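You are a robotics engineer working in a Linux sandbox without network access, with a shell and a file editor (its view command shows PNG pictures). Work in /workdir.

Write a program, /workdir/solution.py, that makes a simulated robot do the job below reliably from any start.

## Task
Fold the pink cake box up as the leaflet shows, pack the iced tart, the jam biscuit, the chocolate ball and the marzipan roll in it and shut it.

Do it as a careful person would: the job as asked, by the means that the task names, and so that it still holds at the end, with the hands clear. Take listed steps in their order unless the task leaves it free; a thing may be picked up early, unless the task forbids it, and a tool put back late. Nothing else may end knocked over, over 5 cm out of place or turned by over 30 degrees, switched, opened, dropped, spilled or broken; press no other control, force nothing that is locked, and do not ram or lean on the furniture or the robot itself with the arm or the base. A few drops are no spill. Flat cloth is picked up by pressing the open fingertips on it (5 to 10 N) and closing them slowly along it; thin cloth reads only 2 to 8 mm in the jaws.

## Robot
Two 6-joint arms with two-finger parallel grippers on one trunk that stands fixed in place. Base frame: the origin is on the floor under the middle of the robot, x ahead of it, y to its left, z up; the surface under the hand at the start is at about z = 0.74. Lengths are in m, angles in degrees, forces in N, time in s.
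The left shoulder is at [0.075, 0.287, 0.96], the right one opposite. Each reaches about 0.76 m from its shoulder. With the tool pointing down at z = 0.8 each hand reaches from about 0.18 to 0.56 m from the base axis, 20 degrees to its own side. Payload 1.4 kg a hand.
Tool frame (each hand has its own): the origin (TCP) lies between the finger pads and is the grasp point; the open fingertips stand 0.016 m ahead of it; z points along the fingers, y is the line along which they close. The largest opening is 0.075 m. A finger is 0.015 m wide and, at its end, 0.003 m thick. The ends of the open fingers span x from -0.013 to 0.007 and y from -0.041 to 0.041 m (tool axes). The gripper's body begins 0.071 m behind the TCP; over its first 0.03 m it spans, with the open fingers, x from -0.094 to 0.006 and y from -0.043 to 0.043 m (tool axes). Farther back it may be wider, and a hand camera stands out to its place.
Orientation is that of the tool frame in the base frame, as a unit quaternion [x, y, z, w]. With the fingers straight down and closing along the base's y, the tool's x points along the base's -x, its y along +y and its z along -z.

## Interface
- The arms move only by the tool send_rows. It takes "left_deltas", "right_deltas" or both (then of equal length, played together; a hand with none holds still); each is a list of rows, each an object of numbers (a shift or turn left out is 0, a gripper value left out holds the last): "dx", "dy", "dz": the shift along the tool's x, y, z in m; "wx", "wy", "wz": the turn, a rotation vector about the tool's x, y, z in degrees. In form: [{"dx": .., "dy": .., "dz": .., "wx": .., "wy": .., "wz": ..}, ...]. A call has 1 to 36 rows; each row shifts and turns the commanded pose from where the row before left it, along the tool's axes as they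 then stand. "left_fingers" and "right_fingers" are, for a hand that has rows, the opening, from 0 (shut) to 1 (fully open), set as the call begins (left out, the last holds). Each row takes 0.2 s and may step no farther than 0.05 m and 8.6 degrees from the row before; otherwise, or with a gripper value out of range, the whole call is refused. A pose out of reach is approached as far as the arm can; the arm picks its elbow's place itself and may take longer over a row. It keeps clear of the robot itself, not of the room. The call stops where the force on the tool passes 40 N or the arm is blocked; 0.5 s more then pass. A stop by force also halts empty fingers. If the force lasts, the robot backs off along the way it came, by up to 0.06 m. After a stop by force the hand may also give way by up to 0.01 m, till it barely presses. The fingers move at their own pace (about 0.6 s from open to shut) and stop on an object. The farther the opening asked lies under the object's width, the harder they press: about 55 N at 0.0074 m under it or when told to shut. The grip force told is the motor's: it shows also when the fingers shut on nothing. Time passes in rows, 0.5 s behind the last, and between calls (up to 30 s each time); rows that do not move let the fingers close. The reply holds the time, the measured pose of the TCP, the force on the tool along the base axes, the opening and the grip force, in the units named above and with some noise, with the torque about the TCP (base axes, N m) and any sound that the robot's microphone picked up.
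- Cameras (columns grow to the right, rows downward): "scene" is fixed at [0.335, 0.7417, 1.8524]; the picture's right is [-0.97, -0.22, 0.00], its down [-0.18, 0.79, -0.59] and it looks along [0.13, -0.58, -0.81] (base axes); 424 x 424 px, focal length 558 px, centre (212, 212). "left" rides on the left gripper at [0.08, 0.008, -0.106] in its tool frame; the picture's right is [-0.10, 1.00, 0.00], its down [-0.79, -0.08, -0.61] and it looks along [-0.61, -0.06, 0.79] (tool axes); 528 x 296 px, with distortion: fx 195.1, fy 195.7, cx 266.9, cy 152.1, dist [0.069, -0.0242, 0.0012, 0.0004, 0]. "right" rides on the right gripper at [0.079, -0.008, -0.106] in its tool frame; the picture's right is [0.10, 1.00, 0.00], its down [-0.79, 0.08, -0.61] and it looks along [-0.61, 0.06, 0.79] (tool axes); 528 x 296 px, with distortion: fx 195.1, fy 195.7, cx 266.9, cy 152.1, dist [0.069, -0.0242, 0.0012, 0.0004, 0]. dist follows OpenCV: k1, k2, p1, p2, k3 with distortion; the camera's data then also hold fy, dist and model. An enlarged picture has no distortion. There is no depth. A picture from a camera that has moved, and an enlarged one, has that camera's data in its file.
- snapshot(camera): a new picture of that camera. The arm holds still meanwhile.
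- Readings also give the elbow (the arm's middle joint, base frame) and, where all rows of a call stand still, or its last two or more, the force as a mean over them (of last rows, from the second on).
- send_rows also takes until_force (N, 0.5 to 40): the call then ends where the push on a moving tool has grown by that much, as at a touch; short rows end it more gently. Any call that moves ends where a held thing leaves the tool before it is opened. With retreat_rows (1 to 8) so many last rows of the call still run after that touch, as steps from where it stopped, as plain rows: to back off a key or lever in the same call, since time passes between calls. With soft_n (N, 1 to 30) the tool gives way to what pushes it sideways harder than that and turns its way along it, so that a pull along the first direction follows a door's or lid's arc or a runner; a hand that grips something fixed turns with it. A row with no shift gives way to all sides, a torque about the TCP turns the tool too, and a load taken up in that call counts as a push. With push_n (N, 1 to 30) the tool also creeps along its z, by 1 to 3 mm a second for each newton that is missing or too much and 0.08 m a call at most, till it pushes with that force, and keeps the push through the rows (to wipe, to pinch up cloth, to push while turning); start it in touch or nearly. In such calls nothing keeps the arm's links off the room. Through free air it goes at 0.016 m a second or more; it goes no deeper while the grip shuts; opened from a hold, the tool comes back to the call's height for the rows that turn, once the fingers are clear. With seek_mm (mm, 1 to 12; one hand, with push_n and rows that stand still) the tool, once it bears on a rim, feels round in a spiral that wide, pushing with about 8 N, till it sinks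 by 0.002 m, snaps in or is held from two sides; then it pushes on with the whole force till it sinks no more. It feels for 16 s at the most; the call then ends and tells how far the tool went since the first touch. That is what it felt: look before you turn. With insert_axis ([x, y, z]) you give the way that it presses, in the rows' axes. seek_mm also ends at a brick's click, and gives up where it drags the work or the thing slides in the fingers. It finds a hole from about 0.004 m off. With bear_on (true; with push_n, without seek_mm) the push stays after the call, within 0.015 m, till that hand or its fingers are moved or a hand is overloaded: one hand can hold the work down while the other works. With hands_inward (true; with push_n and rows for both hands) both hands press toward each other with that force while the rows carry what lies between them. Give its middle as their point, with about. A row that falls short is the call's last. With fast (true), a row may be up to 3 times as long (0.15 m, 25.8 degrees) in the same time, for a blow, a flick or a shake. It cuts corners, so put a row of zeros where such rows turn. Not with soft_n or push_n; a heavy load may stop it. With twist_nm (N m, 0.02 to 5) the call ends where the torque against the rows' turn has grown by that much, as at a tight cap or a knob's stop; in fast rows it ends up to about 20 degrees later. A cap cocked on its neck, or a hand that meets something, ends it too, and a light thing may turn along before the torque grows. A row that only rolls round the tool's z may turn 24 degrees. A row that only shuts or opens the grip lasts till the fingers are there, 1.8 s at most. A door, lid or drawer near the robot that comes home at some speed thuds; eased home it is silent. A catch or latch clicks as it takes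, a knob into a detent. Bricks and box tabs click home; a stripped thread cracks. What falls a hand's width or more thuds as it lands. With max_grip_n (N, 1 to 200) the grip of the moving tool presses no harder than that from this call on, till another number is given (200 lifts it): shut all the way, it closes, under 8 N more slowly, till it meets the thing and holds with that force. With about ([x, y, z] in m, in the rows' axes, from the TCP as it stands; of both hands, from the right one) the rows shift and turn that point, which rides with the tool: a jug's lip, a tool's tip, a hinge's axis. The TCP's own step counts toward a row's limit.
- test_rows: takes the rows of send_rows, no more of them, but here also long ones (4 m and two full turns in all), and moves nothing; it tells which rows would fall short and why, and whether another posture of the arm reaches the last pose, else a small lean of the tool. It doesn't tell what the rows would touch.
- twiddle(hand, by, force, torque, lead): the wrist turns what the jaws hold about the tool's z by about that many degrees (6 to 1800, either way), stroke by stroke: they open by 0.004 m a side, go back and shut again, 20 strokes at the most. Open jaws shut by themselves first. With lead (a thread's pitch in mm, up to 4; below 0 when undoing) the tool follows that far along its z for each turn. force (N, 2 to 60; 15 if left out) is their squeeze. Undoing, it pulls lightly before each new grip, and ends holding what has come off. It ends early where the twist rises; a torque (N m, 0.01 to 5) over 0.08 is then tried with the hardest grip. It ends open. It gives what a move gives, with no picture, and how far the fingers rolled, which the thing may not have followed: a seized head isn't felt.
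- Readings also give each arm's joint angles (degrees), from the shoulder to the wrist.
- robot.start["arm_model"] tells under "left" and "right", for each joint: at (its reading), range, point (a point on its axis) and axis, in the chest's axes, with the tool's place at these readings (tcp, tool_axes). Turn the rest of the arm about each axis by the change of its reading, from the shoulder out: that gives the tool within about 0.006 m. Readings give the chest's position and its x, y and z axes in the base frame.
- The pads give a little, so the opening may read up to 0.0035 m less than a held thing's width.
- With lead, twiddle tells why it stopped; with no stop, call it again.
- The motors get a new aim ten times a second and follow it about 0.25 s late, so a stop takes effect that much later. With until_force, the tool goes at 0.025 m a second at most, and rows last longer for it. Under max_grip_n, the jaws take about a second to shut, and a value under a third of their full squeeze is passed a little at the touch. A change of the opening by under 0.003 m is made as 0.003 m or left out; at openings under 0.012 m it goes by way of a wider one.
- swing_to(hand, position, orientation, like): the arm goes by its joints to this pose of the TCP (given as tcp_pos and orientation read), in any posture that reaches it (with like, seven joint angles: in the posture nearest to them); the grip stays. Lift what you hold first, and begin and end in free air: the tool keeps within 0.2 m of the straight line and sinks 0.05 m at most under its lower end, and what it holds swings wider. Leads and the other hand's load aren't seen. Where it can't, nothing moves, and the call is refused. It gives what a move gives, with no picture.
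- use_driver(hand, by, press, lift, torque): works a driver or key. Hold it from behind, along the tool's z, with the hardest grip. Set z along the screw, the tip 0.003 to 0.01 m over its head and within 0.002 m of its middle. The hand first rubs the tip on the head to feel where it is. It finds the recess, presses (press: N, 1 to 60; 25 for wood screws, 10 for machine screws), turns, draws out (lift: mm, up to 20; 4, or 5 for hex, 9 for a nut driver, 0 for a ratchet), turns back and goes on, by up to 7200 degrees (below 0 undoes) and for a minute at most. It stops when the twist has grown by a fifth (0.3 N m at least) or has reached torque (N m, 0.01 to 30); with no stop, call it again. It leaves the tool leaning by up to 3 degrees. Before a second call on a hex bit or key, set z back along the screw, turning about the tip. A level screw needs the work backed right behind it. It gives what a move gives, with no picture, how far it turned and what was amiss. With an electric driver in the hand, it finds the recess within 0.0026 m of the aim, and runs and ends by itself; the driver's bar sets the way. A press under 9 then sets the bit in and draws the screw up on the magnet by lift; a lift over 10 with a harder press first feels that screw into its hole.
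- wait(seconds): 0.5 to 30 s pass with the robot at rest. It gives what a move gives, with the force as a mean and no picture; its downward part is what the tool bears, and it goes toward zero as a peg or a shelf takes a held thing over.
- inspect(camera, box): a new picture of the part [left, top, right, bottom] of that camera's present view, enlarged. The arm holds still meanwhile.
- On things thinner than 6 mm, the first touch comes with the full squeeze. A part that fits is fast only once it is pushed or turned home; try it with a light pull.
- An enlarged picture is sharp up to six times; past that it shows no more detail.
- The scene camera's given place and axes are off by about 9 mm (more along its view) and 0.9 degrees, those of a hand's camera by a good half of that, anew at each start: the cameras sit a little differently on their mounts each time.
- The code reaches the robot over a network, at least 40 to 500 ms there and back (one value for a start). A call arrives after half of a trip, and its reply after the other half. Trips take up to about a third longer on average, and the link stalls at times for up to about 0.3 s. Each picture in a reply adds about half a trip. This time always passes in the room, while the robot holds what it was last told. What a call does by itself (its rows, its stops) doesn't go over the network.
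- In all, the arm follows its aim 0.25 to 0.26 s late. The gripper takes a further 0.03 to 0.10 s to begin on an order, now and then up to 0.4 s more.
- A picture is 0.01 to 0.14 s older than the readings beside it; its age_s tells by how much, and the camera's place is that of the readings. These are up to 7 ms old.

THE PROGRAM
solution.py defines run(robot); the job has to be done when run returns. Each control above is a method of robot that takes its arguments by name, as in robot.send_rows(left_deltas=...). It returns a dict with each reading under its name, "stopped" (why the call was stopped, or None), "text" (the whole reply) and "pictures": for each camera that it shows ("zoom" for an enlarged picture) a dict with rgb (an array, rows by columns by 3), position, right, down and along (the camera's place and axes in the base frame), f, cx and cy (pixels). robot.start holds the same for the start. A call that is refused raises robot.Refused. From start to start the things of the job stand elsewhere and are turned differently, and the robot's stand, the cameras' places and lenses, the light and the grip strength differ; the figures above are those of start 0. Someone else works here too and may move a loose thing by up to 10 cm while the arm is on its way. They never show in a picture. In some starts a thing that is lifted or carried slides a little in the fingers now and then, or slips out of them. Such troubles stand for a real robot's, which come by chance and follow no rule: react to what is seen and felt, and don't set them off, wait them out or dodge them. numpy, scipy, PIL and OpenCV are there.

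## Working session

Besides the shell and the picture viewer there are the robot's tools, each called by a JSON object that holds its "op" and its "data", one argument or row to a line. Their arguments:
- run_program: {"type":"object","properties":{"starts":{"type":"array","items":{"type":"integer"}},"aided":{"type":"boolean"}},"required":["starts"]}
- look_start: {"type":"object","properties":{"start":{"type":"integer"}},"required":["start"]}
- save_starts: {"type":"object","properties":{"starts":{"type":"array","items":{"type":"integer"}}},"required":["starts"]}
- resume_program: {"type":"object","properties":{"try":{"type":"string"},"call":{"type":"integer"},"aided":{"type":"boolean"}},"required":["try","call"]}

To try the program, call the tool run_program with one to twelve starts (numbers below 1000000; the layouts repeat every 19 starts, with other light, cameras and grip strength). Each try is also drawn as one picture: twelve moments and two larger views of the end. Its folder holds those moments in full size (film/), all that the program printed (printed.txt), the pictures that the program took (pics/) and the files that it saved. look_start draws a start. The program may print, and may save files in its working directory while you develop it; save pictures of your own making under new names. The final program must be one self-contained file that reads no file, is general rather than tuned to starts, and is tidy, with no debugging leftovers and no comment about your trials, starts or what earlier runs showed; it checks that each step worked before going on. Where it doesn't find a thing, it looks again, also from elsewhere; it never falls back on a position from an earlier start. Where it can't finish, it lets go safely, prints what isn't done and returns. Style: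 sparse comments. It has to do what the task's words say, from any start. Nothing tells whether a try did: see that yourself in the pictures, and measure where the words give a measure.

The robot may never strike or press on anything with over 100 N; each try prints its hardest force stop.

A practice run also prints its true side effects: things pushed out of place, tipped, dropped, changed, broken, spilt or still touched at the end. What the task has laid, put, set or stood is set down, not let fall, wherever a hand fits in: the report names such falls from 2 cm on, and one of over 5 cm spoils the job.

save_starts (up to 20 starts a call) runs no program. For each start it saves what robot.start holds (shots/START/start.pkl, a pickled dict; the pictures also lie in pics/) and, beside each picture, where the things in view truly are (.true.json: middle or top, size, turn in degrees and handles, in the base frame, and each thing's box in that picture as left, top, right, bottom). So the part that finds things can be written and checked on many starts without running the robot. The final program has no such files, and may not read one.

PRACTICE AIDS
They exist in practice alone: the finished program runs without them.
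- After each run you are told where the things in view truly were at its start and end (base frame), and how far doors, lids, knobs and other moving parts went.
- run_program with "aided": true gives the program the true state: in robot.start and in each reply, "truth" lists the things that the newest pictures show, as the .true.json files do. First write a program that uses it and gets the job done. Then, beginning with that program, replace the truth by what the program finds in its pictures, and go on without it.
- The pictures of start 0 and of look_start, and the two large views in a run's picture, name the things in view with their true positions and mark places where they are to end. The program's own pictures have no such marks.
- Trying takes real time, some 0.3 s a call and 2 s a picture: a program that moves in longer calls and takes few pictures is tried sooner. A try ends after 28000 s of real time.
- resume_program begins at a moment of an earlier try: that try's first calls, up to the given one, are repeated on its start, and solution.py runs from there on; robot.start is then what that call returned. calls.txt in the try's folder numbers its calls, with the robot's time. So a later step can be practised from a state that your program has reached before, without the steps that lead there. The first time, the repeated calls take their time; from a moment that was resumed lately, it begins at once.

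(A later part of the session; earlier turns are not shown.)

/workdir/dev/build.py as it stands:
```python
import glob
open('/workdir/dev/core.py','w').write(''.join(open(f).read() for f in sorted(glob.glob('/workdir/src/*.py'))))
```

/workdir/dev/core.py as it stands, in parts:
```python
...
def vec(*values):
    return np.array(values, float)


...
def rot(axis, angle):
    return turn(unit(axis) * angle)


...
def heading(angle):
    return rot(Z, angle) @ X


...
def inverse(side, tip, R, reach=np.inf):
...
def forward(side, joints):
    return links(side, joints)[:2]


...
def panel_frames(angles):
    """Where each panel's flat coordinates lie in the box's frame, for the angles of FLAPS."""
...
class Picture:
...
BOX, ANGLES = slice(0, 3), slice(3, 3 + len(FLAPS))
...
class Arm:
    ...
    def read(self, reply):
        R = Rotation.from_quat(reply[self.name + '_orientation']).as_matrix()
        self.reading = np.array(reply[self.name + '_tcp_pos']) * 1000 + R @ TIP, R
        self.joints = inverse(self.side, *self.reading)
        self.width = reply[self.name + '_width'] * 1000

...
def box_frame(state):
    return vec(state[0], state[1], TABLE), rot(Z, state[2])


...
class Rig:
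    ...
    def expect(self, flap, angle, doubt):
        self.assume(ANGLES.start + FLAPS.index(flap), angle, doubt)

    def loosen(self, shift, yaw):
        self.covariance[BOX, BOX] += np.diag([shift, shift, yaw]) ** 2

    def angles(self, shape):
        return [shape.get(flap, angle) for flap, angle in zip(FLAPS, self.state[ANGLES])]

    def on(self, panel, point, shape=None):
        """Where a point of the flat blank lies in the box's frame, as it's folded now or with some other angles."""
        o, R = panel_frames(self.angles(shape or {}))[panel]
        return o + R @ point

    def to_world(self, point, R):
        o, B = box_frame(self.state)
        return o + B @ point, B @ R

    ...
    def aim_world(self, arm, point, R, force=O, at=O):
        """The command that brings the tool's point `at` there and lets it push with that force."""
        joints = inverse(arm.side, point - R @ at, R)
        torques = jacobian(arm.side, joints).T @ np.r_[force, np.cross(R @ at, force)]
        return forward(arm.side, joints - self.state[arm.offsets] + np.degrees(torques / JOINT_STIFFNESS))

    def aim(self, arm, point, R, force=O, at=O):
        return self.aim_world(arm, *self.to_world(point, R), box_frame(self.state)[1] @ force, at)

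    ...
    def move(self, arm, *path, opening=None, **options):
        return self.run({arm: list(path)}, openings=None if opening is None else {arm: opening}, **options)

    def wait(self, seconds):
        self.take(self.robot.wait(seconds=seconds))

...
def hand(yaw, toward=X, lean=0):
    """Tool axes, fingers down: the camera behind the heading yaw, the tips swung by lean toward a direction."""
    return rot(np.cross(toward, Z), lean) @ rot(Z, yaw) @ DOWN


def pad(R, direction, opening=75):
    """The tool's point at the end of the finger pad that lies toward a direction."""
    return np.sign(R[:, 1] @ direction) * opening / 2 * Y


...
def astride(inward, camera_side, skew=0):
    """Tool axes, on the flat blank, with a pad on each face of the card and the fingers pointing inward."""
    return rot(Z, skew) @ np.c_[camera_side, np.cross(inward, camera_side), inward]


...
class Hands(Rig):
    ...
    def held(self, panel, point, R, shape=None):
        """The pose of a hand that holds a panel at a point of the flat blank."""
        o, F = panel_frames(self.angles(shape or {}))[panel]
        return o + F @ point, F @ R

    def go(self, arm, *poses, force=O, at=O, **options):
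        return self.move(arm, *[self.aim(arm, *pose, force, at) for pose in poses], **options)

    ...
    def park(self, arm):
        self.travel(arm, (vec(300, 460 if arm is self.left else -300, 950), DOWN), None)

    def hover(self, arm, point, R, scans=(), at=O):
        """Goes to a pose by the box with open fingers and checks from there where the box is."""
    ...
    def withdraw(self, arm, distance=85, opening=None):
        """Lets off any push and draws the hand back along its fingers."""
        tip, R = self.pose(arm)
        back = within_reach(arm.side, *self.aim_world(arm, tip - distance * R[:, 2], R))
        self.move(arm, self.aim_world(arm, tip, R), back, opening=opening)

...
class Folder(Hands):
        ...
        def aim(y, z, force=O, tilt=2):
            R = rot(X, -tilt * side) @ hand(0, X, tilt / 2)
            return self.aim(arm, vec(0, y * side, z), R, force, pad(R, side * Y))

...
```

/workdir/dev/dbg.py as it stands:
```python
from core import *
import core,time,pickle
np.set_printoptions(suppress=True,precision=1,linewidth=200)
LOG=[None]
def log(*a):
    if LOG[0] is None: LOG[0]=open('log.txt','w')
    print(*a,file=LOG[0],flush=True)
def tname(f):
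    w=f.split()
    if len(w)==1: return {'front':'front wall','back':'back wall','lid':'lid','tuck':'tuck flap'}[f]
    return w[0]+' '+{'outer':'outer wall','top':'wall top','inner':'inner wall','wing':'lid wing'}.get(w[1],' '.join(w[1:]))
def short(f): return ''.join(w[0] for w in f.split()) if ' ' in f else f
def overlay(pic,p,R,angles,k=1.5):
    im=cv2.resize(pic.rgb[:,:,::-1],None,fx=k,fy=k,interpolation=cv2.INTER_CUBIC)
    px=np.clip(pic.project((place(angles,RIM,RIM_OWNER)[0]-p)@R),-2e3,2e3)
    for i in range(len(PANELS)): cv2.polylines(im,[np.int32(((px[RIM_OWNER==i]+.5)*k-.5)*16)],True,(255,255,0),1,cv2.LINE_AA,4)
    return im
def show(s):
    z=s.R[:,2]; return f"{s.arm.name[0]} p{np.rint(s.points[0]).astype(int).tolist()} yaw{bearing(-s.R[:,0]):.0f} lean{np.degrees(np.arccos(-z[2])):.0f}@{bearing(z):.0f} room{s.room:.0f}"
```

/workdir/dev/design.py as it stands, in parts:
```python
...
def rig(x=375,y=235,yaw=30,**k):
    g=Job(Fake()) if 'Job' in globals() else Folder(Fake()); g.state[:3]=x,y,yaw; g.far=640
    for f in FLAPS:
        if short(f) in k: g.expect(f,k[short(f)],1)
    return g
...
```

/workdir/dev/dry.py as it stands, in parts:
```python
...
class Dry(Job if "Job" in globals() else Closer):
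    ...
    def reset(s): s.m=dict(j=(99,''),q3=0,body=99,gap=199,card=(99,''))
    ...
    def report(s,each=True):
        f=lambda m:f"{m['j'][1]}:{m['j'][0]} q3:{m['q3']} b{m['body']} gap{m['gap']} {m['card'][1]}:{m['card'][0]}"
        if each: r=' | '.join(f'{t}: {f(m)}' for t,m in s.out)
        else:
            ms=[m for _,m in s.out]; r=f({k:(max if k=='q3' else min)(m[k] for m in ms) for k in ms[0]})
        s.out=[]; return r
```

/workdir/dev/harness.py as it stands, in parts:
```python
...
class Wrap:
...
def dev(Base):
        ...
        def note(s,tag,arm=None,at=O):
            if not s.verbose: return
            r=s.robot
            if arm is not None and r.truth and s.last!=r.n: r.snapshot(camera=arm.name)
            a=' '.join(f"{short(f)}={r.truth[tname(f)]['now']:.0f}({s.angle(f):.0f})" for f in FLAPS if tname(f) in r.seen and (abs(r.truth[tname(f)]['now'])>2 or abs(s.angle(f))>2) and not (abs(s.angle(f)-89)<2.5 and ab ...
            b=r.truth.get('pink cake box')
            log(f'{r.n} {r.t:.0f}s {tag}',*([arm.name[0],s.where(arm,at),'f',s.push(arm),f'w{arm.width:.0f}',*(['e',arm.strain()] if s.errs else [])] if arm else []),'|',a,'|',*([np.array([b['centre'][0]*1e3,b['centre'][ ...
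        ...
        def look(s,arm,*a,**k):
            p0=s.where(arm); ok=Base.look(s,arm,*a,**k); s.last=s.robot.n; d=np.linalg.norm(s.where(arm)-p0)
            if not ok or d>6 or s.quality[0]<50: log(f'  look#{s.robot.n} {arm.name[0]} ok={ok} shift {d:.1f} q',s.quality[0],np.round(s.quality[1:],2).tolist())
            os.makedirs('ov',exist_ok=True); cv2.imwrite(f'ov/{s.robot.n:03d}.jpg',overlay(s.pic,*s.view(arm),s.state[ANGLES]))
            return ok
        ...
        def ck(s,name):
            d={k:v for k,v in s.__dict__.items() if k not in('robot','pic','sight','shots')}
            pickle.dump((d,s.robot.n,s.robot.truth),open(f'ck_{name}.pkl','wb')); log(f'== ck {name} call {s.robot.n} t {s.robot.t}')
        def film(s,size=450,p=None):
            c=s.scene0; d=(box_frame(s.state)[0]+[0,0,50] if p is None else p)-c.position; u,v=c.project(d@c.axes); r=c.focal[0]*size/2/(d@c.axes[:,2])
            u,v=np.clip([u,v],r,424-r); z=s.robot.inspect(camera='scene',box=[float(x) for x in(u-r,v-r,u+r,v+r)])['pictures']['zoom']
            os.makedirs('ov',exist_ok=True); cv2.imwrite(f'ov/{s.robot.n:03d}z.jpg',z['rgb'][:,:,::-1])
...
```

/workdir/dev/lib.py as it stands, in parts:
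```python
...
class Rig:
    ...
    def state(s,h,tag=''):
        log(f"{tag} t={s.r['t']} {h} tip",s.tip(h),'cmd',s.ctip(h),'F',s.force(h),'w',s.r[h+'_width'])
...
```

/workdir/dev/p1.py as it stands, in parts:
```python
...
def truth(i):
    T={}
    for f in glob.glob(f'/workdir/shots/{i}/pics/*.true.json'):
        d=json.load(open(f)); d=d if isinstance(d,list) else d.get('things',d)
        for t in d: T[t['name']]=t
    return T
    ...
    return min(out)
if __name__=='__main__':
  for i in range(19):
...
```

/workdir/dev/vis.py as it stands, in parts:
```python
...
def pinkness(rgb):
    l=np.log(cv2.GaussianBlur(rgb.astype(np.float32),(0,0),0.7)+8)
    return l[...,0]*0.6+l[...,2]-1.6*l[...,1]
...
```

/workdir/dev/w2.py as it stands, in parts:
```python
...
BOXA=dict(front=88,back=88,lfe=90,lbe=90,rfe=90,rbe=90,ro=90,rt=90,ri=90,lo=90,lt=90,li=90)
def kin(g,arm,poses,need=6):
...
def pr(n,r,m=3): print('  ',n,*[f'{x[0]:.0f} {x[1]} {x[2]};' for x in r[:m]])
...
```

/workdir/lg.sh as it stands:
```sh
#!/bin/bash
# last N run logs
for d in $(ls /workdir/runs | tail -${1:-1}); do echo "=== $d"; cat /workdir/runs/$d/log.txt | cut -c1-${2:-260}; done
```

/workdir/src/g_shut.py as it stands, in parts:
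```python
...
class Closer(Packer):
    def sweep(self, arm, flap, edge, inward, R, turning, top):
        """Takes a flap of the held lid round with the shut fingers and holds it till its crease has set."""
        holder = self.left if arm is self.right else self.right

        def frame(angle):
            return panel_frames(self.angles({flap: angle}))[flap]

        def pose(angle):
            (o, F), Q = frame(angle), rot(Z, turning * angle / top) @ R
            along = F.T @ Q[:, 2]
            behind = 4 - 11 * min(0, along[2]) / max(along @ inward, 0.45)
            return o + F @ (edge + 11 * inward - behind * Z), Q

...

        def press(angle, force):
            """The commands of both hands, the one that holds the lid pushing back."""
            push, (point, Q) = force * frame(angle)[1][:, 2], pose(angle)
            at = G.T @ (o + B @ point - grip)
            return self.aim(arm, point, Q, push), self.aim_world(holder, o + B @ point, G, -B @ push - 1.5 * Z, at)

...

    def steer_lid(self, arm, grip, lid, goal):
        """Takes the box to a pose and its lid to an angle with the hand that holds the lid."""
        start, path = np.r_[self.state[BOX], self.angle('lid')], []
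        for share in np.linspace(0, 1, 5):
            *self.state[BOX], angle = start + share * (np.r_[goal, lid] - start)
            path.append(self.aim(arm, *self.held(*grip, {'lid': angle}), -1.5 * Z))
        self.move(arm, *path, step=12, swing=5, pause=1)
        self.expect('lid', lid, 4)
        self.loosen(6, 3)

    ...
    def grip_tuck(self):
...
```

View /workdir/tmp/m.jpg

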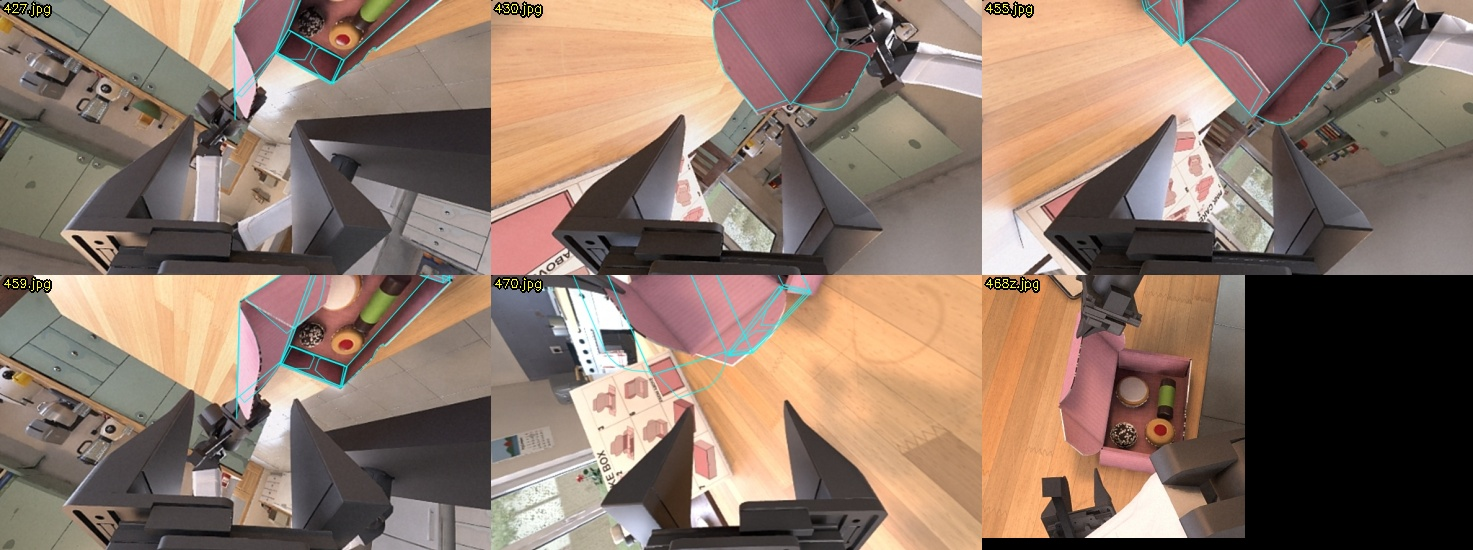

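```bash
cd /workdir && ls runs/051_start0/pics | tr '\n' ' ' | cut -c1-400; echo; cat > dev/t12.py <<'E'
from dbg import *
import json,glob,sys
def load(f):
    d=json.load(open(f.replace('.png','.json'))); d['rgb']=cv2.imread(f)[:,:,::-1].copy(); return d
if __name__=='__main__':
    fs=sorted(glob.glob('/workdir/runs/051_start0/pics/*right.png'))
    print(len(fs),fs[-3:])
    for f in fs[-3:]:
        d=load(f); p=Picture(d)
        for u,v in ((268,90),(266,100),(265,110),(280,40),(150,30),(200,60),(400,120),(250,190)):
            print(f[-14:],(u,v),p.rgb[v,u],round(float(p.pinkness[v,u]),2),p.evidence[v,u])
        break
E
cd dev && python3 t12.py
```

```text
457_zoom.json 457_zoom.png 459_right.json 459_right.png 462_right.json 462_right.png 464_right.json 464_right.png 466_right.json 466_right.png 468_right.json 468_right.png 471_right.json 471_right.png 473_right.json 473_right.png 475_right.json 475_right.png 477_right.json 477_right.png 479_right.json 479_right.png 481_right.json 481_right.png 487_right.json 487_right.png 488_zoom.json 488_zoom.pn

26 ['/workdir/runs/051_start0/pics/520_right.png', '/workdir/runs/051_start0/pics/523_right.png', '/workdir/runs/051_start0/pics/528_right.png']
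/520_right.png (268, 90) [250 199 217] -0.08 1
/520_right.png (266, 100) [244 195 212] -0.09 1
/520_right.png (265, 110) [251 206 223] -0.11 1
/520_right.png (280, 40) [131  83  93] 0.06 1
/520_right.png (150, 30) [249 206 159] -0.43 -1
/520_right.png (200, 60) [245 199 149] -0.45 -1
/520_right.png (400, 120) [160 145 134] -0.31 -1
/520_right.png (250, 190) [97 96 90] -0.36 -1
```

```bash
cd /workdir && python3 - <<'E'
p='src/g_shut.py'; s=open(p).read()
a=s.index("        def press(angle, force):"); b=s.index("    def steer_lid")
s=s[:a]+'''        def press(angle, push):
            """Pushes on the flap while the hand that holds the lid pushes back; returns the miss, in the flap's axes."""
            (point, Q), F = pose(angle), frame(angle)[1]
            at = G.T @ (o + B @ point - grip)
            self.run({arm: [self.aim(arm, point, Q, F @ push)],
                      holder: [self.aim_world(holder, o + B @ point, G, -B @ F @ push - 1.5 * Z, at)]}, step=10)
            tip, H = self.pose(holder)
            return F.T @ (point - B.T @ (grip + G @ H.T @ (self.pose(arm)[0] - tip) - o))

        goal, push, lag = start + 14, O, 0
        for _ in range(16):
            step = min(top - goal, np.clip((24 if goal < 90 else 15) - lag, 0, 24))
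            goal, push = goal + step, push + Z * step * stiffness * (goal < 85)
            miss = press(goal, push)
            lag = np.degrees(miss[2] / 35)
            self.note(f'goal {goal:.0f} lag {lag:.0f} dr {miss @ inward:.0f} push {push}', arm)
            if goal == top and lag < 4:
                break
            push = push + 0.1 * (miss[2] * Z + (miss @ inward) * inward)
        self.wait(6)
        self.note('held', arm)
        for angle, share in ((top - 20, 0.4), (top - 45, 0.1), (65, 0)):
            press(angle, share * push)
        tip, Q = pose(65)
        self.go(arm, (tip - 60 * Q[:, 2], Q))
        self.move(arm, opening=75)
        self.loosen(5, 3)
        self.expect('lid', self.angle('lid'), 3)
        self.expect(flap, 0.634 * (goal - lag) - 5, 1.5)
        self.look(arm)
        self.note('rest', arm)

'''+s[b:]
s=s.replace("R, turning, top):","R, turning, top, stiffness):")
open(p,'w').write(s)
E
python3 dev/build.py && cat > solution.py <<'E'
import sys; sys.path.insert(0,'/workdir/dev')
from harness import *
@guard
def run(robot):
    g=dev(Closer)(robot,'/workdir/runs/050_start0/ck_clamped.pkl'); L,R=g.left,g.right; g.errs=False
    grip=('lid', vec(185, 72, 0), astride(-Y, X, -30))
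    g.sweep(R,'tuck',vec(269.5,-45,0),-X,hand(100,heading(68),50),0,145,1/24); g.ck('tuck')
    g.sweep(R,'right wing',vec(175,-125.5,0),Y,hand(0,heading(60),65),-30,145,1/45); g.film(400); g.ck('rwing')
    g.steer_lid(L,grip,-18,vec(355,145,16)); g.expect('tuck',g.robot.truth['pink cake box tuck flap']['now'],2); tg=g.grip_tuck(); g.move(L,opening=40); g.withdraw(L,90); g.note('off',L)
    g.film(400); g.ck('tuckheld')
    g.sweep(L,'left wing',vec(175,125.5,0),-Y,hand(60,heading(-82),50),15,145,1/45); g.film(400); g.ck('lwing')
E
```

```text
(no output)
```

{"op": "resume_program", "data": {
  "try": "050_start0",
  "call": 398,
  "aided": true
}}

```text
start 0: the program ran to its end; ended at 695 s after 31 calls; force stops 0; side effects: cakebox lid is still touched; cakebox left dust is still touched; cakebox tart was dropped, not set down; cakebox cave was dropped, not set down; cakebox ball was dropped, not set down; iced tart was let fall 7 cm into its place; picture: runs/052_start0/film.png
truly, at the start (base frame, m): pink cake box middle [0.407, 0.15, 0.741], turned -84.0 degrees; iced tart middle [0.486, -0.153, 0.756], turned -41.0 degrees; pink cake box inside top [0.411, 0.15, 0.742], turned -84.0 degrees; jam biscuit middle [0.558, -0.216, 0.756], turned -41.0 degrees; chocolate ball middle [0.407, -0.244, 0.759], turned -41.0 degrees; marzipan roll middle [0.48, -0.307, 0.756], turned -35.0 degrees; cake sheet middle [0.483, -0.23, 0.744], turned -41.0 degrees; pink cake box front wall middle [0.323, 0.141, 0.741], turned to 0.0 degrees (shut 90.0, open 0.0); pink cake box right front ear middle [0.337, 0.028, 0.741], turned to -0.0 degrees (shut 90.0, open 0.0); pink cake box left front ear middle [0.312, 0.254, 0.741], turned to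 -0.0 degrees (shut 90.0, open 0.0); pink cake box right inner wall middle [0.426, -0.022, 0.741], turned to 0.0 degrees (shut 90.0, open 0.0); pink cake box right outer wall middle [0.42, 0.034, 0.741], turned to -0.0 degrees (shut 90.0, open 0.0); pink cake box right wall top middle [0.423, 0.005, 0.741], turned to 0.0 degrees (shut 90.0, open 0.0); pink cake box left outer wall middle [0.394, 0.266, 0.741], turned to -0.0 degrees (shut 90.0, open 0.0); pink cake box left wall top middle [0.391, 0.294, 0.741], turned to 0.0 degrees (shut 90.0, open 0.0); pink cake box back wall middle [0.491, 0.159, 0.741], turned to -0.0 degrees (shut 90.0, open 0.0)
truly, at the end (base frame, m): pink cake box middle [0.359, 0.149, 0.741], turned -69.0 degrees; iced tart middle [0.396, 0.125, 0.754], turned -18.0 degrees; pink cake box inside top [0.363, 0.151, 0.742], turned -69.0 degrees; jam biscuit middle [0.325, 0.167, 0.754], turned -28.0 degrees; chocolate ball middle [0.371, 0.198, 0.757], turned 31.0 degrees; marzipan roll middle [0.343, 0.108, 0.755], turned 22.0 degrees; pink cake box left lid wing middle [0.388, 0.269, 0.851], turned to -1.2 degrees (shut 90.0, open 0.0); pink cake box right lid wing middle [0.46, 0.079, 0.852], turned to 0.2 degrees (shut 90.0, open 0.0); pink cake box lid middle [0.424, 0.174, 0.849], turned to -12.6 degrees (shut 90.0, open 0.0); pink cake box tuck flap middle [0.42, 0.172, 0.922], turned to 55.6 degrees (shut 90.0, open 0.0); pink cake box left wall top middle [0.327, 0.232, 0.793], turned to 86.4 degrees (shut 90.0, open 0.0); pink cake box left outer wall middle [0.326, 0.234, 0.767], turned to 89.5 degrees (shut 90.0, open 0.0); pink cake box right wall top middle [0.39, 0.066, 0.793], turned to 87.5 degrees (shut 90.0, open 0.0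); pink cake box back wall middle [0.413, 0.17, 0.767], turned to 90.8 degrees (shut 90.0, open 0.0); pink cake box right outer wall middle [0.391, 0.064, 0.767], turned to 89.5 degrees (shut 90.0, open 0.0); pink cake box right inner wall middle [0.389, 0.069, 0.768], turned to 91.7 degrees (shut 90.0, open 0.0)
truly, parts that move: pink cake box front wall turns from 90 (shut) to 0 (open) degrees: 0 at the start, 0 to 89.4 on the way, 89.4 at the end; pink cake box right front ear turns from 90 (shut) to 0 (open) degrees: -0 at the start, -0 to -0 on the way, -0 at the end; pink cake box left front ear turns from 90 (shut) to 0 (open) degrees: -0 at the start, -0 to 89.5 on the way, 89.5 at the end; pink cake box right inner wall turns from 90 (shut) to 0 (open) degrees: 0 at the start, 0 to 91.7 on the way, 91.7 at the end; pink cake box right outer wall turns from 90 (shut) to 0 (open) degrees: -0 at the start, -0 to 89.5 on the way, 89.5 at the end; pink cake box right wall top turns from 90 (shut) to 0 (open) degrees: 0 at the start, 0 to 87.6 on the way, 87.5 at the end; pink cake box left outer wall turns from 90 (shut) to 0 (open) degrees: -0 at the start, -0 to 89.5 on the way, 89.5 at the end; pink cake box left wall top turns from 90 (shut) to 0 (open) degrees: 0 at the start, 0 to 86.4 on the way, 86.4 at the end
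```

```bash
cd /workdir && ./lg.sh 1 | sed 's/ lt=[^ ]*//; s/ li=[^ ]*//; s/ r \[.*w0 / /;s/ l \[.*w0 / /' | cut -c1-200; ls runs/052_start0/ov
```

```text
=== 052_start0
  look#400 r ok=True shift 10.8 q 199 [0.0, 0.41]
400 662s hover r [ 84.3 -88.1 227.6] f [-0.  0.  0.] w75 | lid=-13(-9) | [355 149  20]  [351 150  22]
403 665s behind | lid=-13(-9) | [355 149  20]  [351 150  22]
405 667s goal 26 lag 11 dr -1 push [0. 0. 1.] | lid=-12(-9) tuck=14(0) lw=2(-1) | [351 149  17]  [351 150  22]
407 668s goal 39 lag 6 dr -1 push [0.1 0.  2.2] | lid=-12(-9) tuck=27(0) lw=3(-1) | [350 149  17]  [351 150  22]
409 670s goal 57 lag -3 dr 1 push [0.2 0.  3.3] | lid=-12(-9) tuck=46(0) lw=3(-1) | [350 149  17]  [351 150  22]
411 671s goal 81 lag 12 dr -6 push [0.2 0.  4.1] | lid=-12(-9) tuck=50(0) lw=2(-1) | [350 149  17]  [351 150  22]
413 673s goal 93 lag -3 dr -4 push [0.7 0.  5.4] | lid=-12(-9) tuck=86(0) | [350 149  17]  [351 150  22]
415 674s goal 110 lag -15 dr -1 push [1.2 0.  5.2] | lid=-12(-9) tuck=129(0) | [350 148  18]  [351 150  22]
417 676s goal 134 lag -37 dr 23 push [1.3 0.  4.3] | lid=-14(-9) tuck=130(0) | [353 145  20] tilt1 [351 150  22]
419 678s goal 145 lag -9 dr 17 push [-1.1  0.   2. ] | lid=-13(-9) tuck=120(0) lw=-3(-1) | [357 148  22]  [351 150  22]
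421 684s held | lid=-13(-9) tuck=119(0) lw=-3(-1) | [357 148  22]  [351 150  22]
427 691s rest r [ 33.1 -88.2 229.2] f [ 0.  0. -0.] w75 | lid=-12(-10) tuck=56(92) | [359 149  21]  [355 153  22]
== ck tuck call 427 t 690.8
  look#429 r ok=False shift 1.5 q 86 [0.24, 0.01]
Traceback (most recent call last):
  File "/workdir/dev/harness.py", line 75, in run
    try: f(robot)
         ~^^^^^^^
  File "solution.py", line 8, in run
    g.sweep(R,'right wing',vec(175,-125.5,0),Y,hand(0,heading(60),65),-30,145,1/45); g.film(400); g.ck('rwing')
    ~~~~~~~^^^^^^^^^^^^^^^^^^^^^^^^^^^^^^^^^^^^^^^^^^^^^^^^^^^^^^^^^^^^^^^^^^^^^^^^
  File "/workdir/dev/core.py", line 1065, in sweep
    self.hover(arm, tip - 60 * Q[:, 2], Q)
    ~~~~~~~~~~^^^^^^^^^^^^^^^^^^^^^^^^^^^^
  File "/workdir/dev/core.py", line 710, in hover
    raise Failure('the box is lost from sight')
core.Failure: the box is lost from sight

400.jpg
427.jpg
429.jpg
```

```bash
cd /workdir && cat > src/g_shut.py <<'E'


# ---------------------------------------------------------------- the lid

SIDE_CLAMP = 'lid', vec(185, 72, 0), astride(-Y, X, -30)
END_CLAMP = 'lid', vec(196, -35, 0), astride(-X, -Y, -45)


class Closer(Packer):
    def frame(self, flap, angle):
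        return panel_frames(self.angles({flap: angle}))[flap]

    def other(self, arm):
        return self.left if arm is self.right else self.right

    def bend(self, arm, flap, pose, at, inward, top, force):
        """Takes a flap of the held lid round, pushing as hard as it takes while the holding hand pushes back.
        Returns the angle reached and a function that presses on at other angles with a share of the push."""
        holder = self.other(arm)
        (grip, G), (o, B) = self.pose(holder), box_frame(self.state)

        def press(angle, share=1):
            (point, R), F = pose(angle), self.frame(flap, angle)[1]
            lever = G.T @ (o + B @ point - grip)
            self.run({arm: [self.aim(arm, point, R, share * F @ push, at)],
                      holder: [self.aim_world(holder, o + B @ point, G, -share * B @ F @ push - 1.5 * Z, lever)]}, step=10)
            (tip, H), (finger, Q) = self.pose(holder), self.pose(arm)
            return F.T @ (point - B.T @ (grip + G @ H.T @ (finger + Q @ at - tip) - o))

        goal, push, lag = min(self.angle(flap), 80), O, 0
        for _ in range(16):
            step = min(top - goal, np.clip((24 if goal < 85 else 15) - lag, 0, 24))
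            goal += step
            push = push + Z * force * step / 90 * (goal < 95)
            miss = press(goal)
            lag = np.degrees(miss[2] / 35)
            self.note(f'goal {goal:.0f} lag {lag:.0f} dr {miss @ inward:.0f} push {push}', arm)
            if goal - lag > top - 4:
                break
            push = push + 0.08 * (miss[2] * Z + (miss @ inward) * inward)
        return goal - lag, press

    def fold_wing(self, arm, R, turning, top=150):
        wing, inward = arm.name + ' wing', -arm.side * Y

        def pose(angle):
            (o, F), Q = self.frame(wing, angle), rot(Z, turning * angle / top) @ R
            along = F.T @ Q[:, 2]
            behind = 4 - 12 * min(0, along[2]) / max(along @ inward, 0.45)
            return o + F @ (vec(175, 113.5 * arm.side, -behind)), Q

        start = min(self.angle(wing), 80) - 14
        tip, Q = pose(start)
        self.hover(arm, tip - 60 * Q[:, 2], Q)
        self.note('hover', arm)
        tip, Q = pose(start)
        self.go(arm, (tip - 50 * Q[:, 2], Q), opening=0, pause=1)
        self.go(arm, (tip, Q), step=12)
        self.note('behind', arm)
        angle, press = self.bend(arm, wing, pose, O, inward, top, 2.2)
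        self.wait(6)
        self.note('held', arm)
        for step in ((top - 20, 0.4), (top - 45, 0.1), (65, 0)):
            press(*step)
        tip, Q = pose(65)
        self.go(arm, (tip - 60 * Q[:, 2], Q))
        self.move(arm, opening=75)
        self.loosen(5, 3)
        self.expect('lid', self.angle('lid'), 3)
        self.expect(wing, 0.634 * angle - 5, 4)
        self.look(arm)
        self.note('rest', arm)

    def fold_tuck(self):
        """Takes the tuck over with one finger while the other comes down behind the lid, and clamps the two."""
        arm, R = self.right, self.held(*END_CLAMP)[1]
        at = pad(R, self.frame('tuck', 0)[1][:, 2], 60)
        pose = lambda angle: (self.on('tuck', vec(253, -35, np.interp(angle, [0, 70], [-12, -3])), {'tuck': angle}), R)
        start = min(self.angle('tuck'), 80) - 14
        self.hover(arm, pose(start)[0] - 60 * R[:, 2], R, at=at)
        self.note('hover', arm)
        R = self.held(*END_CLAMP)[1]
        self.go(arm, pose(start), at=at, opening=60, step=12)
        self.note('behind', arm)
        self.bend(arm, 'tuck', pose, at, -X, 120, 4.6)
        self.go(arm, self.held(*END_CLAMP), force=-3 * Z, step=10)
        self.note('astride', arm)
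        self.move(arm, opening=0, max_grip_n=25, pause=3)
        self.note('squeezed', arm)
        self.go(arm, self.held(*END_CLAMP), opening=0, max_grip_n=200)
        self.expect('tuck', 175, 1)
        self.note('clamped', arm)

    def steer_lid(self, arm, grip, lid, goal):
        """Takes the box to a pose and its lid to an angle with the hand that holds the lid."""
        start, path = np.r_[self.state[BOX], self.angle('lid')], []
        for share in np.linspace(0, 1, 5):
            *self.state[BOX], angle = start + share * (np.r_[goal, lid] - start)
            path.append(self.aim(arm, *self.held(*grip, {'lid': angle}), -1.5 * Z))
        self.move(arm, *path, step=12, swing=5, pause=1)
        self.expect('lid', lid, 4)
        self.loosen(6, 3)

    def clamp_lid(self):
        arm = self.left
        outside = lambda d: self.held('lid', SIDE_CLAMP[1] + d * vec(0.15, 1, 0) + 6 * Z, SIDE_CLAMP[2])
        self.hover(arm, *outside(85))
        self.note('hover', arm)
        self.go(arm, outside(50), outside(0), step=15)
        self.go(arm, self.held(*SIDE_CLAMP), opening=0, pause=3)
        self.expect('left wing', 0, 1)
        self.note('clamped', arm)
E
python3 dev/build.py; cat > dev/d5.py <<'E'
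from dry import *
from w2 import BOXA
for yaw,lid in ((20,-10),(15,-10),(20,0)):
  g=Dry(342,137,35,lid=-49,lw=12,**BOXA); L,R=g.left,g.right
  g.park(L); g.park(R); g.reset(); g.clamp_lid(); g.skip=['lid','lw']; g.report();g.steer_lid(L,SIDE_CLAMP,lid,vec(345,150,yaw)); g.note('steer'); print(g.report())
  g.skip=['rw']; g.fold_wing(R,hand(0,heading(60),65),-30); print(' wing',g.report(0))
  g.skip=['tuck','lid']; g.fold_tuck(); print(' tuck',g.report(0))
  g.skip=['lid','lw','tuck']; g.withdraw(L,90,75); g.note('off'); g.steer_lid(R,END_CLAMP,-10,vec(360,140,5)); g.note('steer'); print(' ',g.report())
  g.skip=['lw','tuck','lid']; g.fold_wing(L,hand(60,heading(-82),50),15); print(' wing',g.report(0))
for y in (0,10,20,30):
  for x in (360,400):
    g.park(L); g.steer_lid(R,END_CLAMP,-10,vec(x,140,y)); g.reset(); g.report()
    for lid in (30,50,60,70): g.steer_lid(R,END_CLAMP,lid,vec(x,140,y)); g.note(lid)
    print(x,y,g.report())
E
cd dev && python3 d5.py | sed 's/ gap199//g; s/q3:[0-9]* //g'
```

```text
steer: lJ6:15 b99 table:35
 wing rJ4:9 b76 gap109 lw:0
 tuck rR:-141 b99 gap122 lw:0
  off: lJ4:15 b98 gap122 lo:58 | steer: rR:-57 b99 gap196 rw:11
 wing lJ4:2 b99 gap93 rw:11
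steer: lJ6:15 b99 table:35
 wing rJ4:9 b76 gap109 lid:0
 tuck rR:-118 b99 gap115 lw:0
  off: lJ4:9 b99 gap115 lo:58 | steer: rR:-37 b99 gap193 rw:11
 wing lJ4:2 b99 gap93 rw:11
steer: lJ6:15 b99 table:35
 wing rJ4:9 b76 gap109 lw:0
 tuck rR:-82 b87 gap107 lw:0
  off: lJ4:23 b82 gap107 lo:58 | steer: rJ3:4 b99 gap187 rw:12
 wing lJ4:7 b82 gap93 rw:11
360 0 30: rJ3:22 b99 rw:11 | 50: rJ3:44 b44 rw:11 | 60: rJ4:32 b20 rw:11 | 70: rJ4:14 b-39 front:10
400 0 30: rR:-20 b99 rw:11 | 50: rJ3:50 b79 rw:11 | 60: rJ4:34 b55 rw:11 | 70: rJ4:17 b-6 front:10
360 10 30: rR:-25 b99 rw:11 | 50: rJ3:44 b61 rw:11 | 60: rJ4:30 b40 rw:11 | 70: rJ4:11 b-21 front:10
400 10 30: rR:-59 b99 rw:11 | 50: rJ3:50 b99 rw:11 | 60: rJ4:34 b75 rw:11 | 70: rJ4:15 b13 front:10
360 20 30: rR:-65 b99 rw:11 | 50: rJ3:45 b73 rw:11 | 60: rJ4:32 b60 rw:11 | 70: rJ4:11 b2 front:10
400 20 30: rR:-99 b99 rw:11 | 50: rJ6:46 b99 rw:11 | 60: rJ4:36 b99 rw:11 | 70: rJ4:16 b37 front:10
360 30 30: rR:-102 b99 rw:11 | 50: rJ6:40 b88 rw:11 | 60: rJ4:37 b77 rw:11 | 70: rJ4:15 b30 front:10
400 30 30: rR:-136 b99 rw:11 | 50: rJ6:37 b99 rw:11 | 60: rJ6:36 b99 rw:11 | 70: rJ4:21 b66 front:10
```

```bash
cd /workdir/dev && cat > w5.py <<'E'
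from w2 import *
def mg(g,arm,poses):
    w=(99,0)
    for p in poses:
        W=g.to_world(*p); q=inverse(arm.side,*W); m=np.minimum(q-JOINT_RANGE[:,0],JOINT_RANGE[:,1]-q); e=np.linalg.norm(forward(arm.side,q)[0]-W[0])
        w=min(w,(round(m.min()-e),int(m.argmin())+1))
    return f'J{w[1]}:{w[0]}'
for pose in [(345,150,20),(330,140,15),(330,130,20),(320,130,10)]:
    g=rig(*pose,**BOXA); L,R=g.left,g.right; print('==',pose)
    for lid in (-10,0,10,20):
        out=['L',mg(g,L,[g.held(*SIDE_CLAMP,{'lid':lid})])]
        for cam in(-1,1):
          for sk in (-45,-55,-65,-75):
            A=astride(-X,cam*Y,sk); Rr=g.held('lid',O,A,{'lid':lid})[1]; n=g.frame('lid',lid)[1][:,2]
            p0=g.on('lid',vec(253,-45,-50),{'lid':lid})
            out.append(f'{cam}/{sk} '+mg(g,R,[(p0,Rr),(p0-50*Rr[:,2],Rr),g.held('lid',vec(196,-45,0),A,{'lid':lid})]))
        print('  ',lid,*out)
E
python3 w5.py
```

```text
== (345, 150, 20)Traceback (most recent call last):
  File "/workdir/dev/w5.py", line 14, in <module>
    A=astride(-X,cam*Y,sk); Rr=g.held('lid',O,A,{'lid':lid})[1]; n=g.frame('lid',lid)[1][:,2]
                                                                   ^^^^^^^
AttributeError: 'Folder' object has no attribute 'frame'
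```

```bash
cd /workdir/dev && sed -i "s/else Folder(Fake())/else Closer(Fake())/" design.py && python3 w5.py
```

```text
== (345, 150, 20)
   -10 L J5:29 -1/-45 J3:-140 -1/-55 J3:-117 -1/-65 J3:-94 -1/-75 J3:-67 1/-45 J3:-104 1/-55 J3:-85 1/-65 J3:-66 1/-75 J3:-44
   0 L J5:28 -1/-45 J3:-81 -1/-55 J3:-61 -1/-65 J3:-41 -1/-75 J3:-15 1/-45 J3:-52 1/-55 J3:-36 1/-65 J3:-22 1/-75 J6:-9
   10 L J5:28 -1/-45 J3:-19 -1/-55 J3:11 -1/-65 J3:24 -1/-75 J5:16 1/-45 J6:8 1/-55 J6:7 1/-65 J6:3 1/-75 J6:-6
   20 L J5:27 -1/-45 J3:38 -1/-55 J5:40 -1/-65 J5:28 -1/-75 J5:17 1/-45 J6:9 1/-55 J6:8 1/-65 J6:5 1/-75 J6:-3
== (330, 140, 15)
   -10 L J5:29 -1/-45 J3:-100 -1/-55 J3:-73 -1/-65 J3:-45 -1/-75 J3:2 1/-45 J3:-60 1/-55 J3:-37 1/-65 J6:-8 1/-75 J6:-24
   0 L J5:29 -1/-45 J3:-44 -1/-55 J3:-18 -1/-65 J3:18 -1/-75 J5:16 1/-45 J6:2 1/-55 J6:-1 1/-65 J6:-7 1/-75 J6:-20
   10 L J5:28 -1/-45 J3:24 -1/-55 J3:36 -1/-65 J5:29 -1/-75 J5:18 1/-45 J6:2 1/-55 J6:0 1/-65 J6:-5 1/-75 J6:-16
   20 L J5:27 -1/-45 J3:51 -1/-55 J5:43 -1/-65 J5:32 -1/-75 J5:21 1/-45 J6:3 1/-55 J6:1 1/-65 J6:-3 1/-75 J6:-11
== (330, 130, 20)
   -10 L J6:28 -1/-45 J3:-119 -1/-55 J3:-97 -1/-65 J3:-75 -1/-75 J3:-51 1/-45 J3:-84 1/-55 J3:-65 1/-65 J3:-48 1/-75 J3:-28
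   0 L J6:28 -1/-45 J3:-61 -1/-55 J3:-41 -1/-65 J3:-22 -1/-75 J3:11 1/-45 J3:-32 1/-55 J3:-10 1/-65 J6:5 1/-75 J6:-6
   10 L J6:28 -1/-45 J3:13 -1/-55 J3:25 -1/-65 J5:26 -1/-75 J5:15 1/-45 J6:10 1/-55 J6:9 1/-65 J6:5 1/-75 J6:-4
   20 L J3:21 -1/-45 J4:46 -1/-55 J5:39 -1/-65 J5:28 -1/-75 J5:16 1/-45 J6:10 1/-55 J6:9 1/-65 J6:7 1/-75 J6:-1
== (320, 130, 10)
   -10 L J5:30 -1/-45 J3:-64 -1/-55 J3:-34 -1/-65 J3:12 -1/-75 J5:16 1/-45 J3:-20 1/-55 J6:-8 1/-65 J6:-17 1/-75 J6:-34
   0 L J5:29 -1/-45 J3:2 -1/-55 J3:26 -1/-65 J5:28 -1/-75 J5:19 1/-45 J6:-4 1/-55 J6:-7 1/-65 J6:-15 1/-75 J6:-28
   10 L J5:28 -1/-45 J3:40 -1/-55 J5:42 -1/-65 J5:31 -1/-75 J5:22 1/-45 J6:-4 1/-55 J6:-6 1/-65 J6:-12 1/-75 J6:-23
   20 L J5:26 -1/-45 J4:57 -1/-55 J5:47 -1/-65 J5:36 -1/-75 J5:25 1/-45 J6:-3 1/-55 J6:-4 1/-65 J6:-9 1/-75 J6:-17
```

```bash
cd /workdir/dev && cat > w6.py <<'E'
from w3 import *
for pose in [(345,145,15),(340,140,8)]:
    g=rig(*pose,**BOXA); L,R=g.left,g.right; print('==',pose)
    for lam in (-5,8):
        hold=kin(g,L,[g.held(*SIDE_CLAMP,{'lid':lam})],-99); print(lam,hold[0])
        pr('RW',wing(g,R,-1,{'lid':lam},hold[2],155),3)
        hold=kin(g,R,[g.held('lid',vec(196,-35,0),astride(-X,-Y,-50),{'lid':lam})],-99); print(lam,hold[0])
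        pr('LW',wing(g,L,1,{'lid':lam,'tuck':175,'right wing':90},hold[2],155),3)
E
python3 w6.py
```

```text
== (345, 145, 15)
-5 (29, 5)
   RW 36 (60, 60, 65, -30) J3:47 b99 c16 g99; 35 (90, 75, 65, -60) J5:35 b79 c16 g88; 35 (60, 60, 65, -60) J3:45 b73 c15 g69;
-5 (13, 3)
   LW 25 (-90, -75, 50, 0) J3:31 b99 c11 g92; 22 (-90, -75, 65, 0) J3:22 b79 c11 g93; 22 (-90, -90, 50, 30) J3:27 b84 c9 g68;
8 (28, 5)
   RW 32 (90, 75, 65, -60) J5:36 b67 c14 g87; 32 (90, 60, 65, -30) J3:41 b74 c14 g108; 31 (120, 60, 50, -30) J6:32 b84 c14 g110;
8 (47, 3)
   LW 18 (90, -75, 50, 0) J6:19 b73 c7 g91; 18 (60, -105, 50, 30) J6:19 b90 c7 g91; 18 (-90, -75, 65, 0) J3:18 b65 c10 g91;
== (340, 140, 8)
-5 (30, 5)
   RW 36 (60, 60, 65, -30) J3:41 b80 c16 g99; 33 (90, 60, 65, -30) J3:39 b66 c14 g109; 33 (90, 75, 65, -30) J5:41 b96 c14 g111;
-5 (35, 3)
   LW 25 (-90, -75, 50, 0) J6:29 b99 c11 g92; 24 (90, -75, 50, 0) J6:27 b99 c10 g92; 24 (60, -105, 35, 30) J6:24 b99 c10 g80;
8 (29, 5)
   RW 31 (120, 60, 50, -30) J6:39 b66 c14 g110; 30 (90, 75, 65, -30) J3:39 b83 c13 g110; 29 (90, 60, 65, 0) J3:37 b89 c12 g123;
8 (51, 5)
   LW 23 (90, -75, 65, 0) J5:23 b94 c10 g91; 20 (-90, -60, 50, 0) J3:20 b58 c11 g83; 19 (60, -90, 35, 30) J6:19 b99 c10 g70;
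```

```bash
cd /workdir && sed -i 's/astride(-X, -Y, -45)/astride(-X, -Y, -50)/' src/g_shut.py && python3 dev/build.py; cat > dev/d5.py <<'E'
from dry import *
from w2 import BOXA
P=vec(342,142,10)
g=Dry(342,137,35,lid=-49,lw=12,**BOXA); L,R=g.left,g.right
g.park(L); g.park(R); g.reset(); g.clamp_lid(); g.skip=['lid','lw']; g.report();g.steer_lid(L,SIDE_CLAMP,-5,P); g.note('steer'); print(g.report())
g.skip=['rw']; g.fold_wing(R,hand(45,heading(60),65),-30); print(' wing',g.report(1))
g.skip=['tuck','lid']; g.steer_lid(L,SIDE_CLAMP,15,P); g.reset(); g.fold_tuck(); print(' tuck',g.report(1))
g.skip=['lid','lw','tuck']; g.withdraw(L,90,75); g.note('off'); g.steer_lid(R,END_CLAMP,-3,P); g.note('steer'); print(' ',g.report())
g.skip=['lw','tuck','lid']; g.fold_wing(L,hand(90,heading(-75),50),0); print(' wing',g.report(1))
E
(cd dev && python3 d5.py | sed 's/ gap199//g; s/q3:[0-9]* //g'); cat > solution.py <<'E'
import sys; sys.path.insert(0,'/workdir/dev')
from harness import *
@guard
def run(robot):
    g=dev(Closer)(robot,'/workdir/runs/050_start0/ck_clamped.pkl'); L,R=g.left,g.right; g.errs=False
    P=vec(342,142,10)
    g.steer_lid(L,SIDE_CLAMP,-5,P); g.fold_wing(R,hand(45,heading(60),65),-30); g.ck('rwing')
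    g.steer_lid(L,SIDE_CLAMP,15,P); g.fold_tuck(); g.film(400)
    g.move(L,opening=40); g.withdraw(L,90); g.note('off',L); g.steer_lid(R,END_CLAMP,-3,g.state[BOX].copy()); g.ck('tuckheld')
    g.fold_wing(L,hand(90,heading(-75),50),0); g.film(400); g.ck('lwing')
E
```

```text
steer: lJ6:15 b99 table:35
 wing hover: rJ4:9 b76 lid:62 | behind: rJ5:46 b99 gap167 lid:32 | goal 24 lag -0 dr -0 push [0.  0.  0.6]: lJ5:30 b99 gap166 lw:0 | goal 48 lag -0 dr 0 push [ 0.  -0.   1.2]: lJ5:30 b99 gap158 lw:0 | goal 72 lag -0 dr 0 push [ 0.  -0.   1.8]: lJ5:30 b99 gap146 lw:0 | goal 96 lag -0 dr 0 push [ 0.  -0.   1.8]: lJ5:30 b95 gap132 lw:0 | goal 111 lag 0 dr -0 push [0.  0.  1.8]: lJ5:30 b89 gap123 lw:0 | goal 126 lag -0 dr 0 push [ 0.  -0.   1.8]: lJ5:30 b86 gap113 lw:0 | goal 141 lag 0 dr 0 push [0.  0.  1.8]: lJ5:30 b84 gap105 lw:0 | goal 150 lag 0 dr -0 push [0.  0.  1.8]: lJ5:30 b85 gap100 lw:0 | held: :99 b99 :99 | rest: lJ5:30 b85 gap111 lw:0
 tuck hover: rJ3:34 b85 gap183 rw:44 | behind: rJ3:46 b99 gap124 rw:48 | goal 24 lag 0 dr 0 push [0.  0.  1.2]: lJ5:27 b99 gap127 lw:0 | goal 48 lag -0 dr -0 push [-0.   0.   2.5]: lJ5:26 b99 gap123 lw:0 | goal 72 lag -0 dr -0 push [0.  0.  3.7]: lJ5:24 b99 gap118 lw:0 | goal 96 lag 0 dr -0 push [0.  0.  3.7]: lJ5:24 b99 gap114 lw:0 | goal 111 lag -0 dr 0 push [0.  0.  3.7]: lJ5:25 b99 gap111 lw:0 | goal 120 lag -0 dr 0 push [0.  0.  3.7]: lJ5:26 b99 gap110 lw:0 | astride: rJ5:54 b99 gap108 rw:13 | squeezed: :99 b99 :99 | clamped: rJ5:54 b99 gap108 rw:7
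  off: lJ4:25 b99 gap108 lo:41 | steer: rJ3:34 b99 gap188 rw:7
 wing hover: lJ4:8 b99 gap185 lo:95 | behind: lJ5:38 b99 gap145 lt:55 | goal 24 lag -0 dr 0 push [0.  0.  0.6]: rJ3:34 b99 gap145 rw:7 | goal 48 lag -0 dr 0 push [ 0.  -0.   1.2]: rJ3:34 b99 gap142 rw:7 | goal 72 lag -0 dr 0 push [ 0.  -0.   1.8]: rJ3:34 b99 gap133 rw:7 | goal 96 lag -0 dr 0 push [ 0.  -0.   1.8]: rJ3:34 b99 gap122 rw:7 | goal 111 lag 0 dr 0 push [ 0.  -0.   1.8]: lJ6:32 b99 gap114 rw:7 | goal 126 lag 0 dr 0 push [ 0.  -0.   1.8]: lJ6:29 b99 gap106 rw:7 | goal 141 lag -0 dr -0 push [ 0.  -0.   1.8]: lJ6:27 b99 gap99 rw:7 | goal 150 lag 0 dr 0 push [ 0.  -0.   1.8]: lJ6:25 b99 gap95 rw:7 | held: :99 b99 :99 | rest: lJ6:28 b82 gap104 rw:7
```

```bash
cd /workdir && python3 - <<'E'
p='src/g_shut.py'; s=open(p).read()
s=s.replace("""            goal += step
            push = push + Z * force * step / 90 * (goal < 95)
""","""            push = push + Z * force * np.clip(90 - goal, 0, step) / 90
            goal += step
""").replace("top, 2.2)","top, 2)").replace("120, 4.6)","120, 4.2)")
open(p,'w').write(s)
E
python3 dev/build.py
```

```text
(no output)
```

{"op": "resume_program", "data": {
  "try": "050_start0",
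  "call": 398,
  "aided": true
}}

```text
start 0: the program ran to its end; ended at 750 s after 86 calls; force stops 0; side effects: cakebox lid is still touched; cakebox right dust is still touched; cakebox flap is still touched; cakebox tart was dropped, not set down; cakebox cave was dropped, not set down; cakebox ball was dropped, not set down; picture: runs/053_start0/film.png
truly, at the start (base frame, m): pink cake box middle [0.407, 0.15, 0.741], turned -84.0 degrees; iced tart middle [0.486, -0.153, 0.756], turned -41.0 degrees; pink cake box inside top [0.411, 0.15, 0.742], turned -84.0 degrees; jam biscuit middle [0.558, -0.216, 0.756], turned -41.0 degrees; chocolate ball middle [0.407, -0.244, 0.759], turned -41.0 degrees; marzipan roll middle [0.48, -0.307, 0.756], turned -35.0 degrees; cake sheet middle [0.483, -0.23, 0.744], turned -41.0 degrees; pink cake box front wall middle [0.323, 0.141, 0.741], turned to 0.0 degrees (shut 90.0, open 0.0); pink cake box right front ear middle [0.337, 0.028, 0.741], turned to -0.0 degrees (shut 90.0, open 0.0); pink cake box left front ear middle [0.312, 0.254, 0.741], turned to -0.0 degrees (shut 90.0, open 0.0); pink cake box right inner wall middle [0.426, -0.022, 0.741], turned to 0.0 degrees (shut 90.0, open 0.0); pink cake box right outer wall middle [0.42, 0.034, 0.741], turned to -0.0 degrees (shut 90.0, open 0.0); pink cake box right wall top middle [0.423, 0.005, 0.741], turned to 0.0 degrees (shut 90.0, open 0.0); pink cake box left outer wall middle [0.394, 0.266, 0.741], turned to -0.0 degrees (shut 90.0, open 0.0); pink cake box left wall top middle [0.391, 0.294, 0.741], turned to 0.0 degrees (shut 90.0, open 0.0); pink cake box back wall middle [0.491, 0.159, 0.741], turned to -0.0 degrees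 (shut 90.0, open 0.0)
truly, at the end (base frame, m): pink cake box middle [0.345, 0.136, 0.742], turned -80.0 degrees; iced tart middle [0.376, 0.104, 0.756], turned -29.0 degrees; pink cake box inside top [0.349, 0.137, 0.743], turned -80.0 degrees; jam biscuit middle [0.314, 0.16, 0.755], turned -39.0 degrees; chocolate ball middle [0.367, 0.181, 0.757], turned 20.0 degrees; marzipan roll middle [0.321, 0.098, 0.756], turned 12.0 degrees; pink cake box right lid wing middle [0.422, 0.049, 0.855], turned to 16.9 degrees (shut 90.0, open 0.0); pink cake box lid middle [0.409, 0.149, 0.851], turned to -6.8 degrees (shut 90.0, open 0.0); pink cake box tuck flap middle [0.417, 0.151, 0.931], turned to 3.8 degrees (shut 90.0, open 0.0); pink cake box left lid wing middle [0.376, 0.228, 0.855], turned to 85.3 degrees (shut 90.0, open 0.0); pink cake box right wall top middle [0.361, 0.05, 0.795], turned to 87.5 degrees (shut 90.0, open 0.0); pink cake box right back ear middle [0.393, 0.055, 0.767], turned to 89.5 degrees (shut 90.0, open 0.0); pink cake box back wall middle [0.403, 0.147, 0.768], turned to 90.2 degrees (shut 90.0, open 0.0); pink cake box right inner wall middle [0.361, 0.052, 0.769], turned to 91.7 degrees (shut 90.0, open 0.0); pink cake box right outer wall middle [0.362, 0.047, 0.769], turned to 89.5 degrees (shut 90.0, open 0.0); pink cake box left wall top middle [0.33, 0.224, 0.793], turned to 86.3 degrees (shut 90.0, open 0.0)
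truly, parts that move: pink cake box front wall turns from 90 (shut) to 0 (open) degrees: 0 at the start, 0 to 89.5 on the way, 89.5 at the end; pink cake box right front ear turns from 90 (shut) to 0 (open) degrees: -0 at the start, -0 to 89.5 on the way, 89.5 at the end; pink cake box left front ear turns from 90 (shut) to 0 (open) degrees: -0 at the start, -0 to 89.5 on the way, 89.5 at the end; pink cake box right inner wall turns from 90 (shut) to 0 (open) degrees: 0 at the start, 0 to 91.7 on the way, 91.7 at the end; pink cake box right outer wall turns from 90 (shut) to 0 (open) degrees: -0 at the start, -0 to 89.5 on the way, 89.5 at the end; pink cake box right wall top turns from 90 (shut) to 0 (open) degrees: 0 at the start, 0 to 87.6 on the way, 87.5 at the end; pink cake box left outer wall turns from 90 (shut) to 0 (open) degrees: -0 at the start, -0 to 89.5 on the way, 89.5 at the end; pink cake box left wall top turns from 90 (shut) to 0 (open) degrees: 0 at the start, 0 to 86.4 on the way, 86.3 at the end
```

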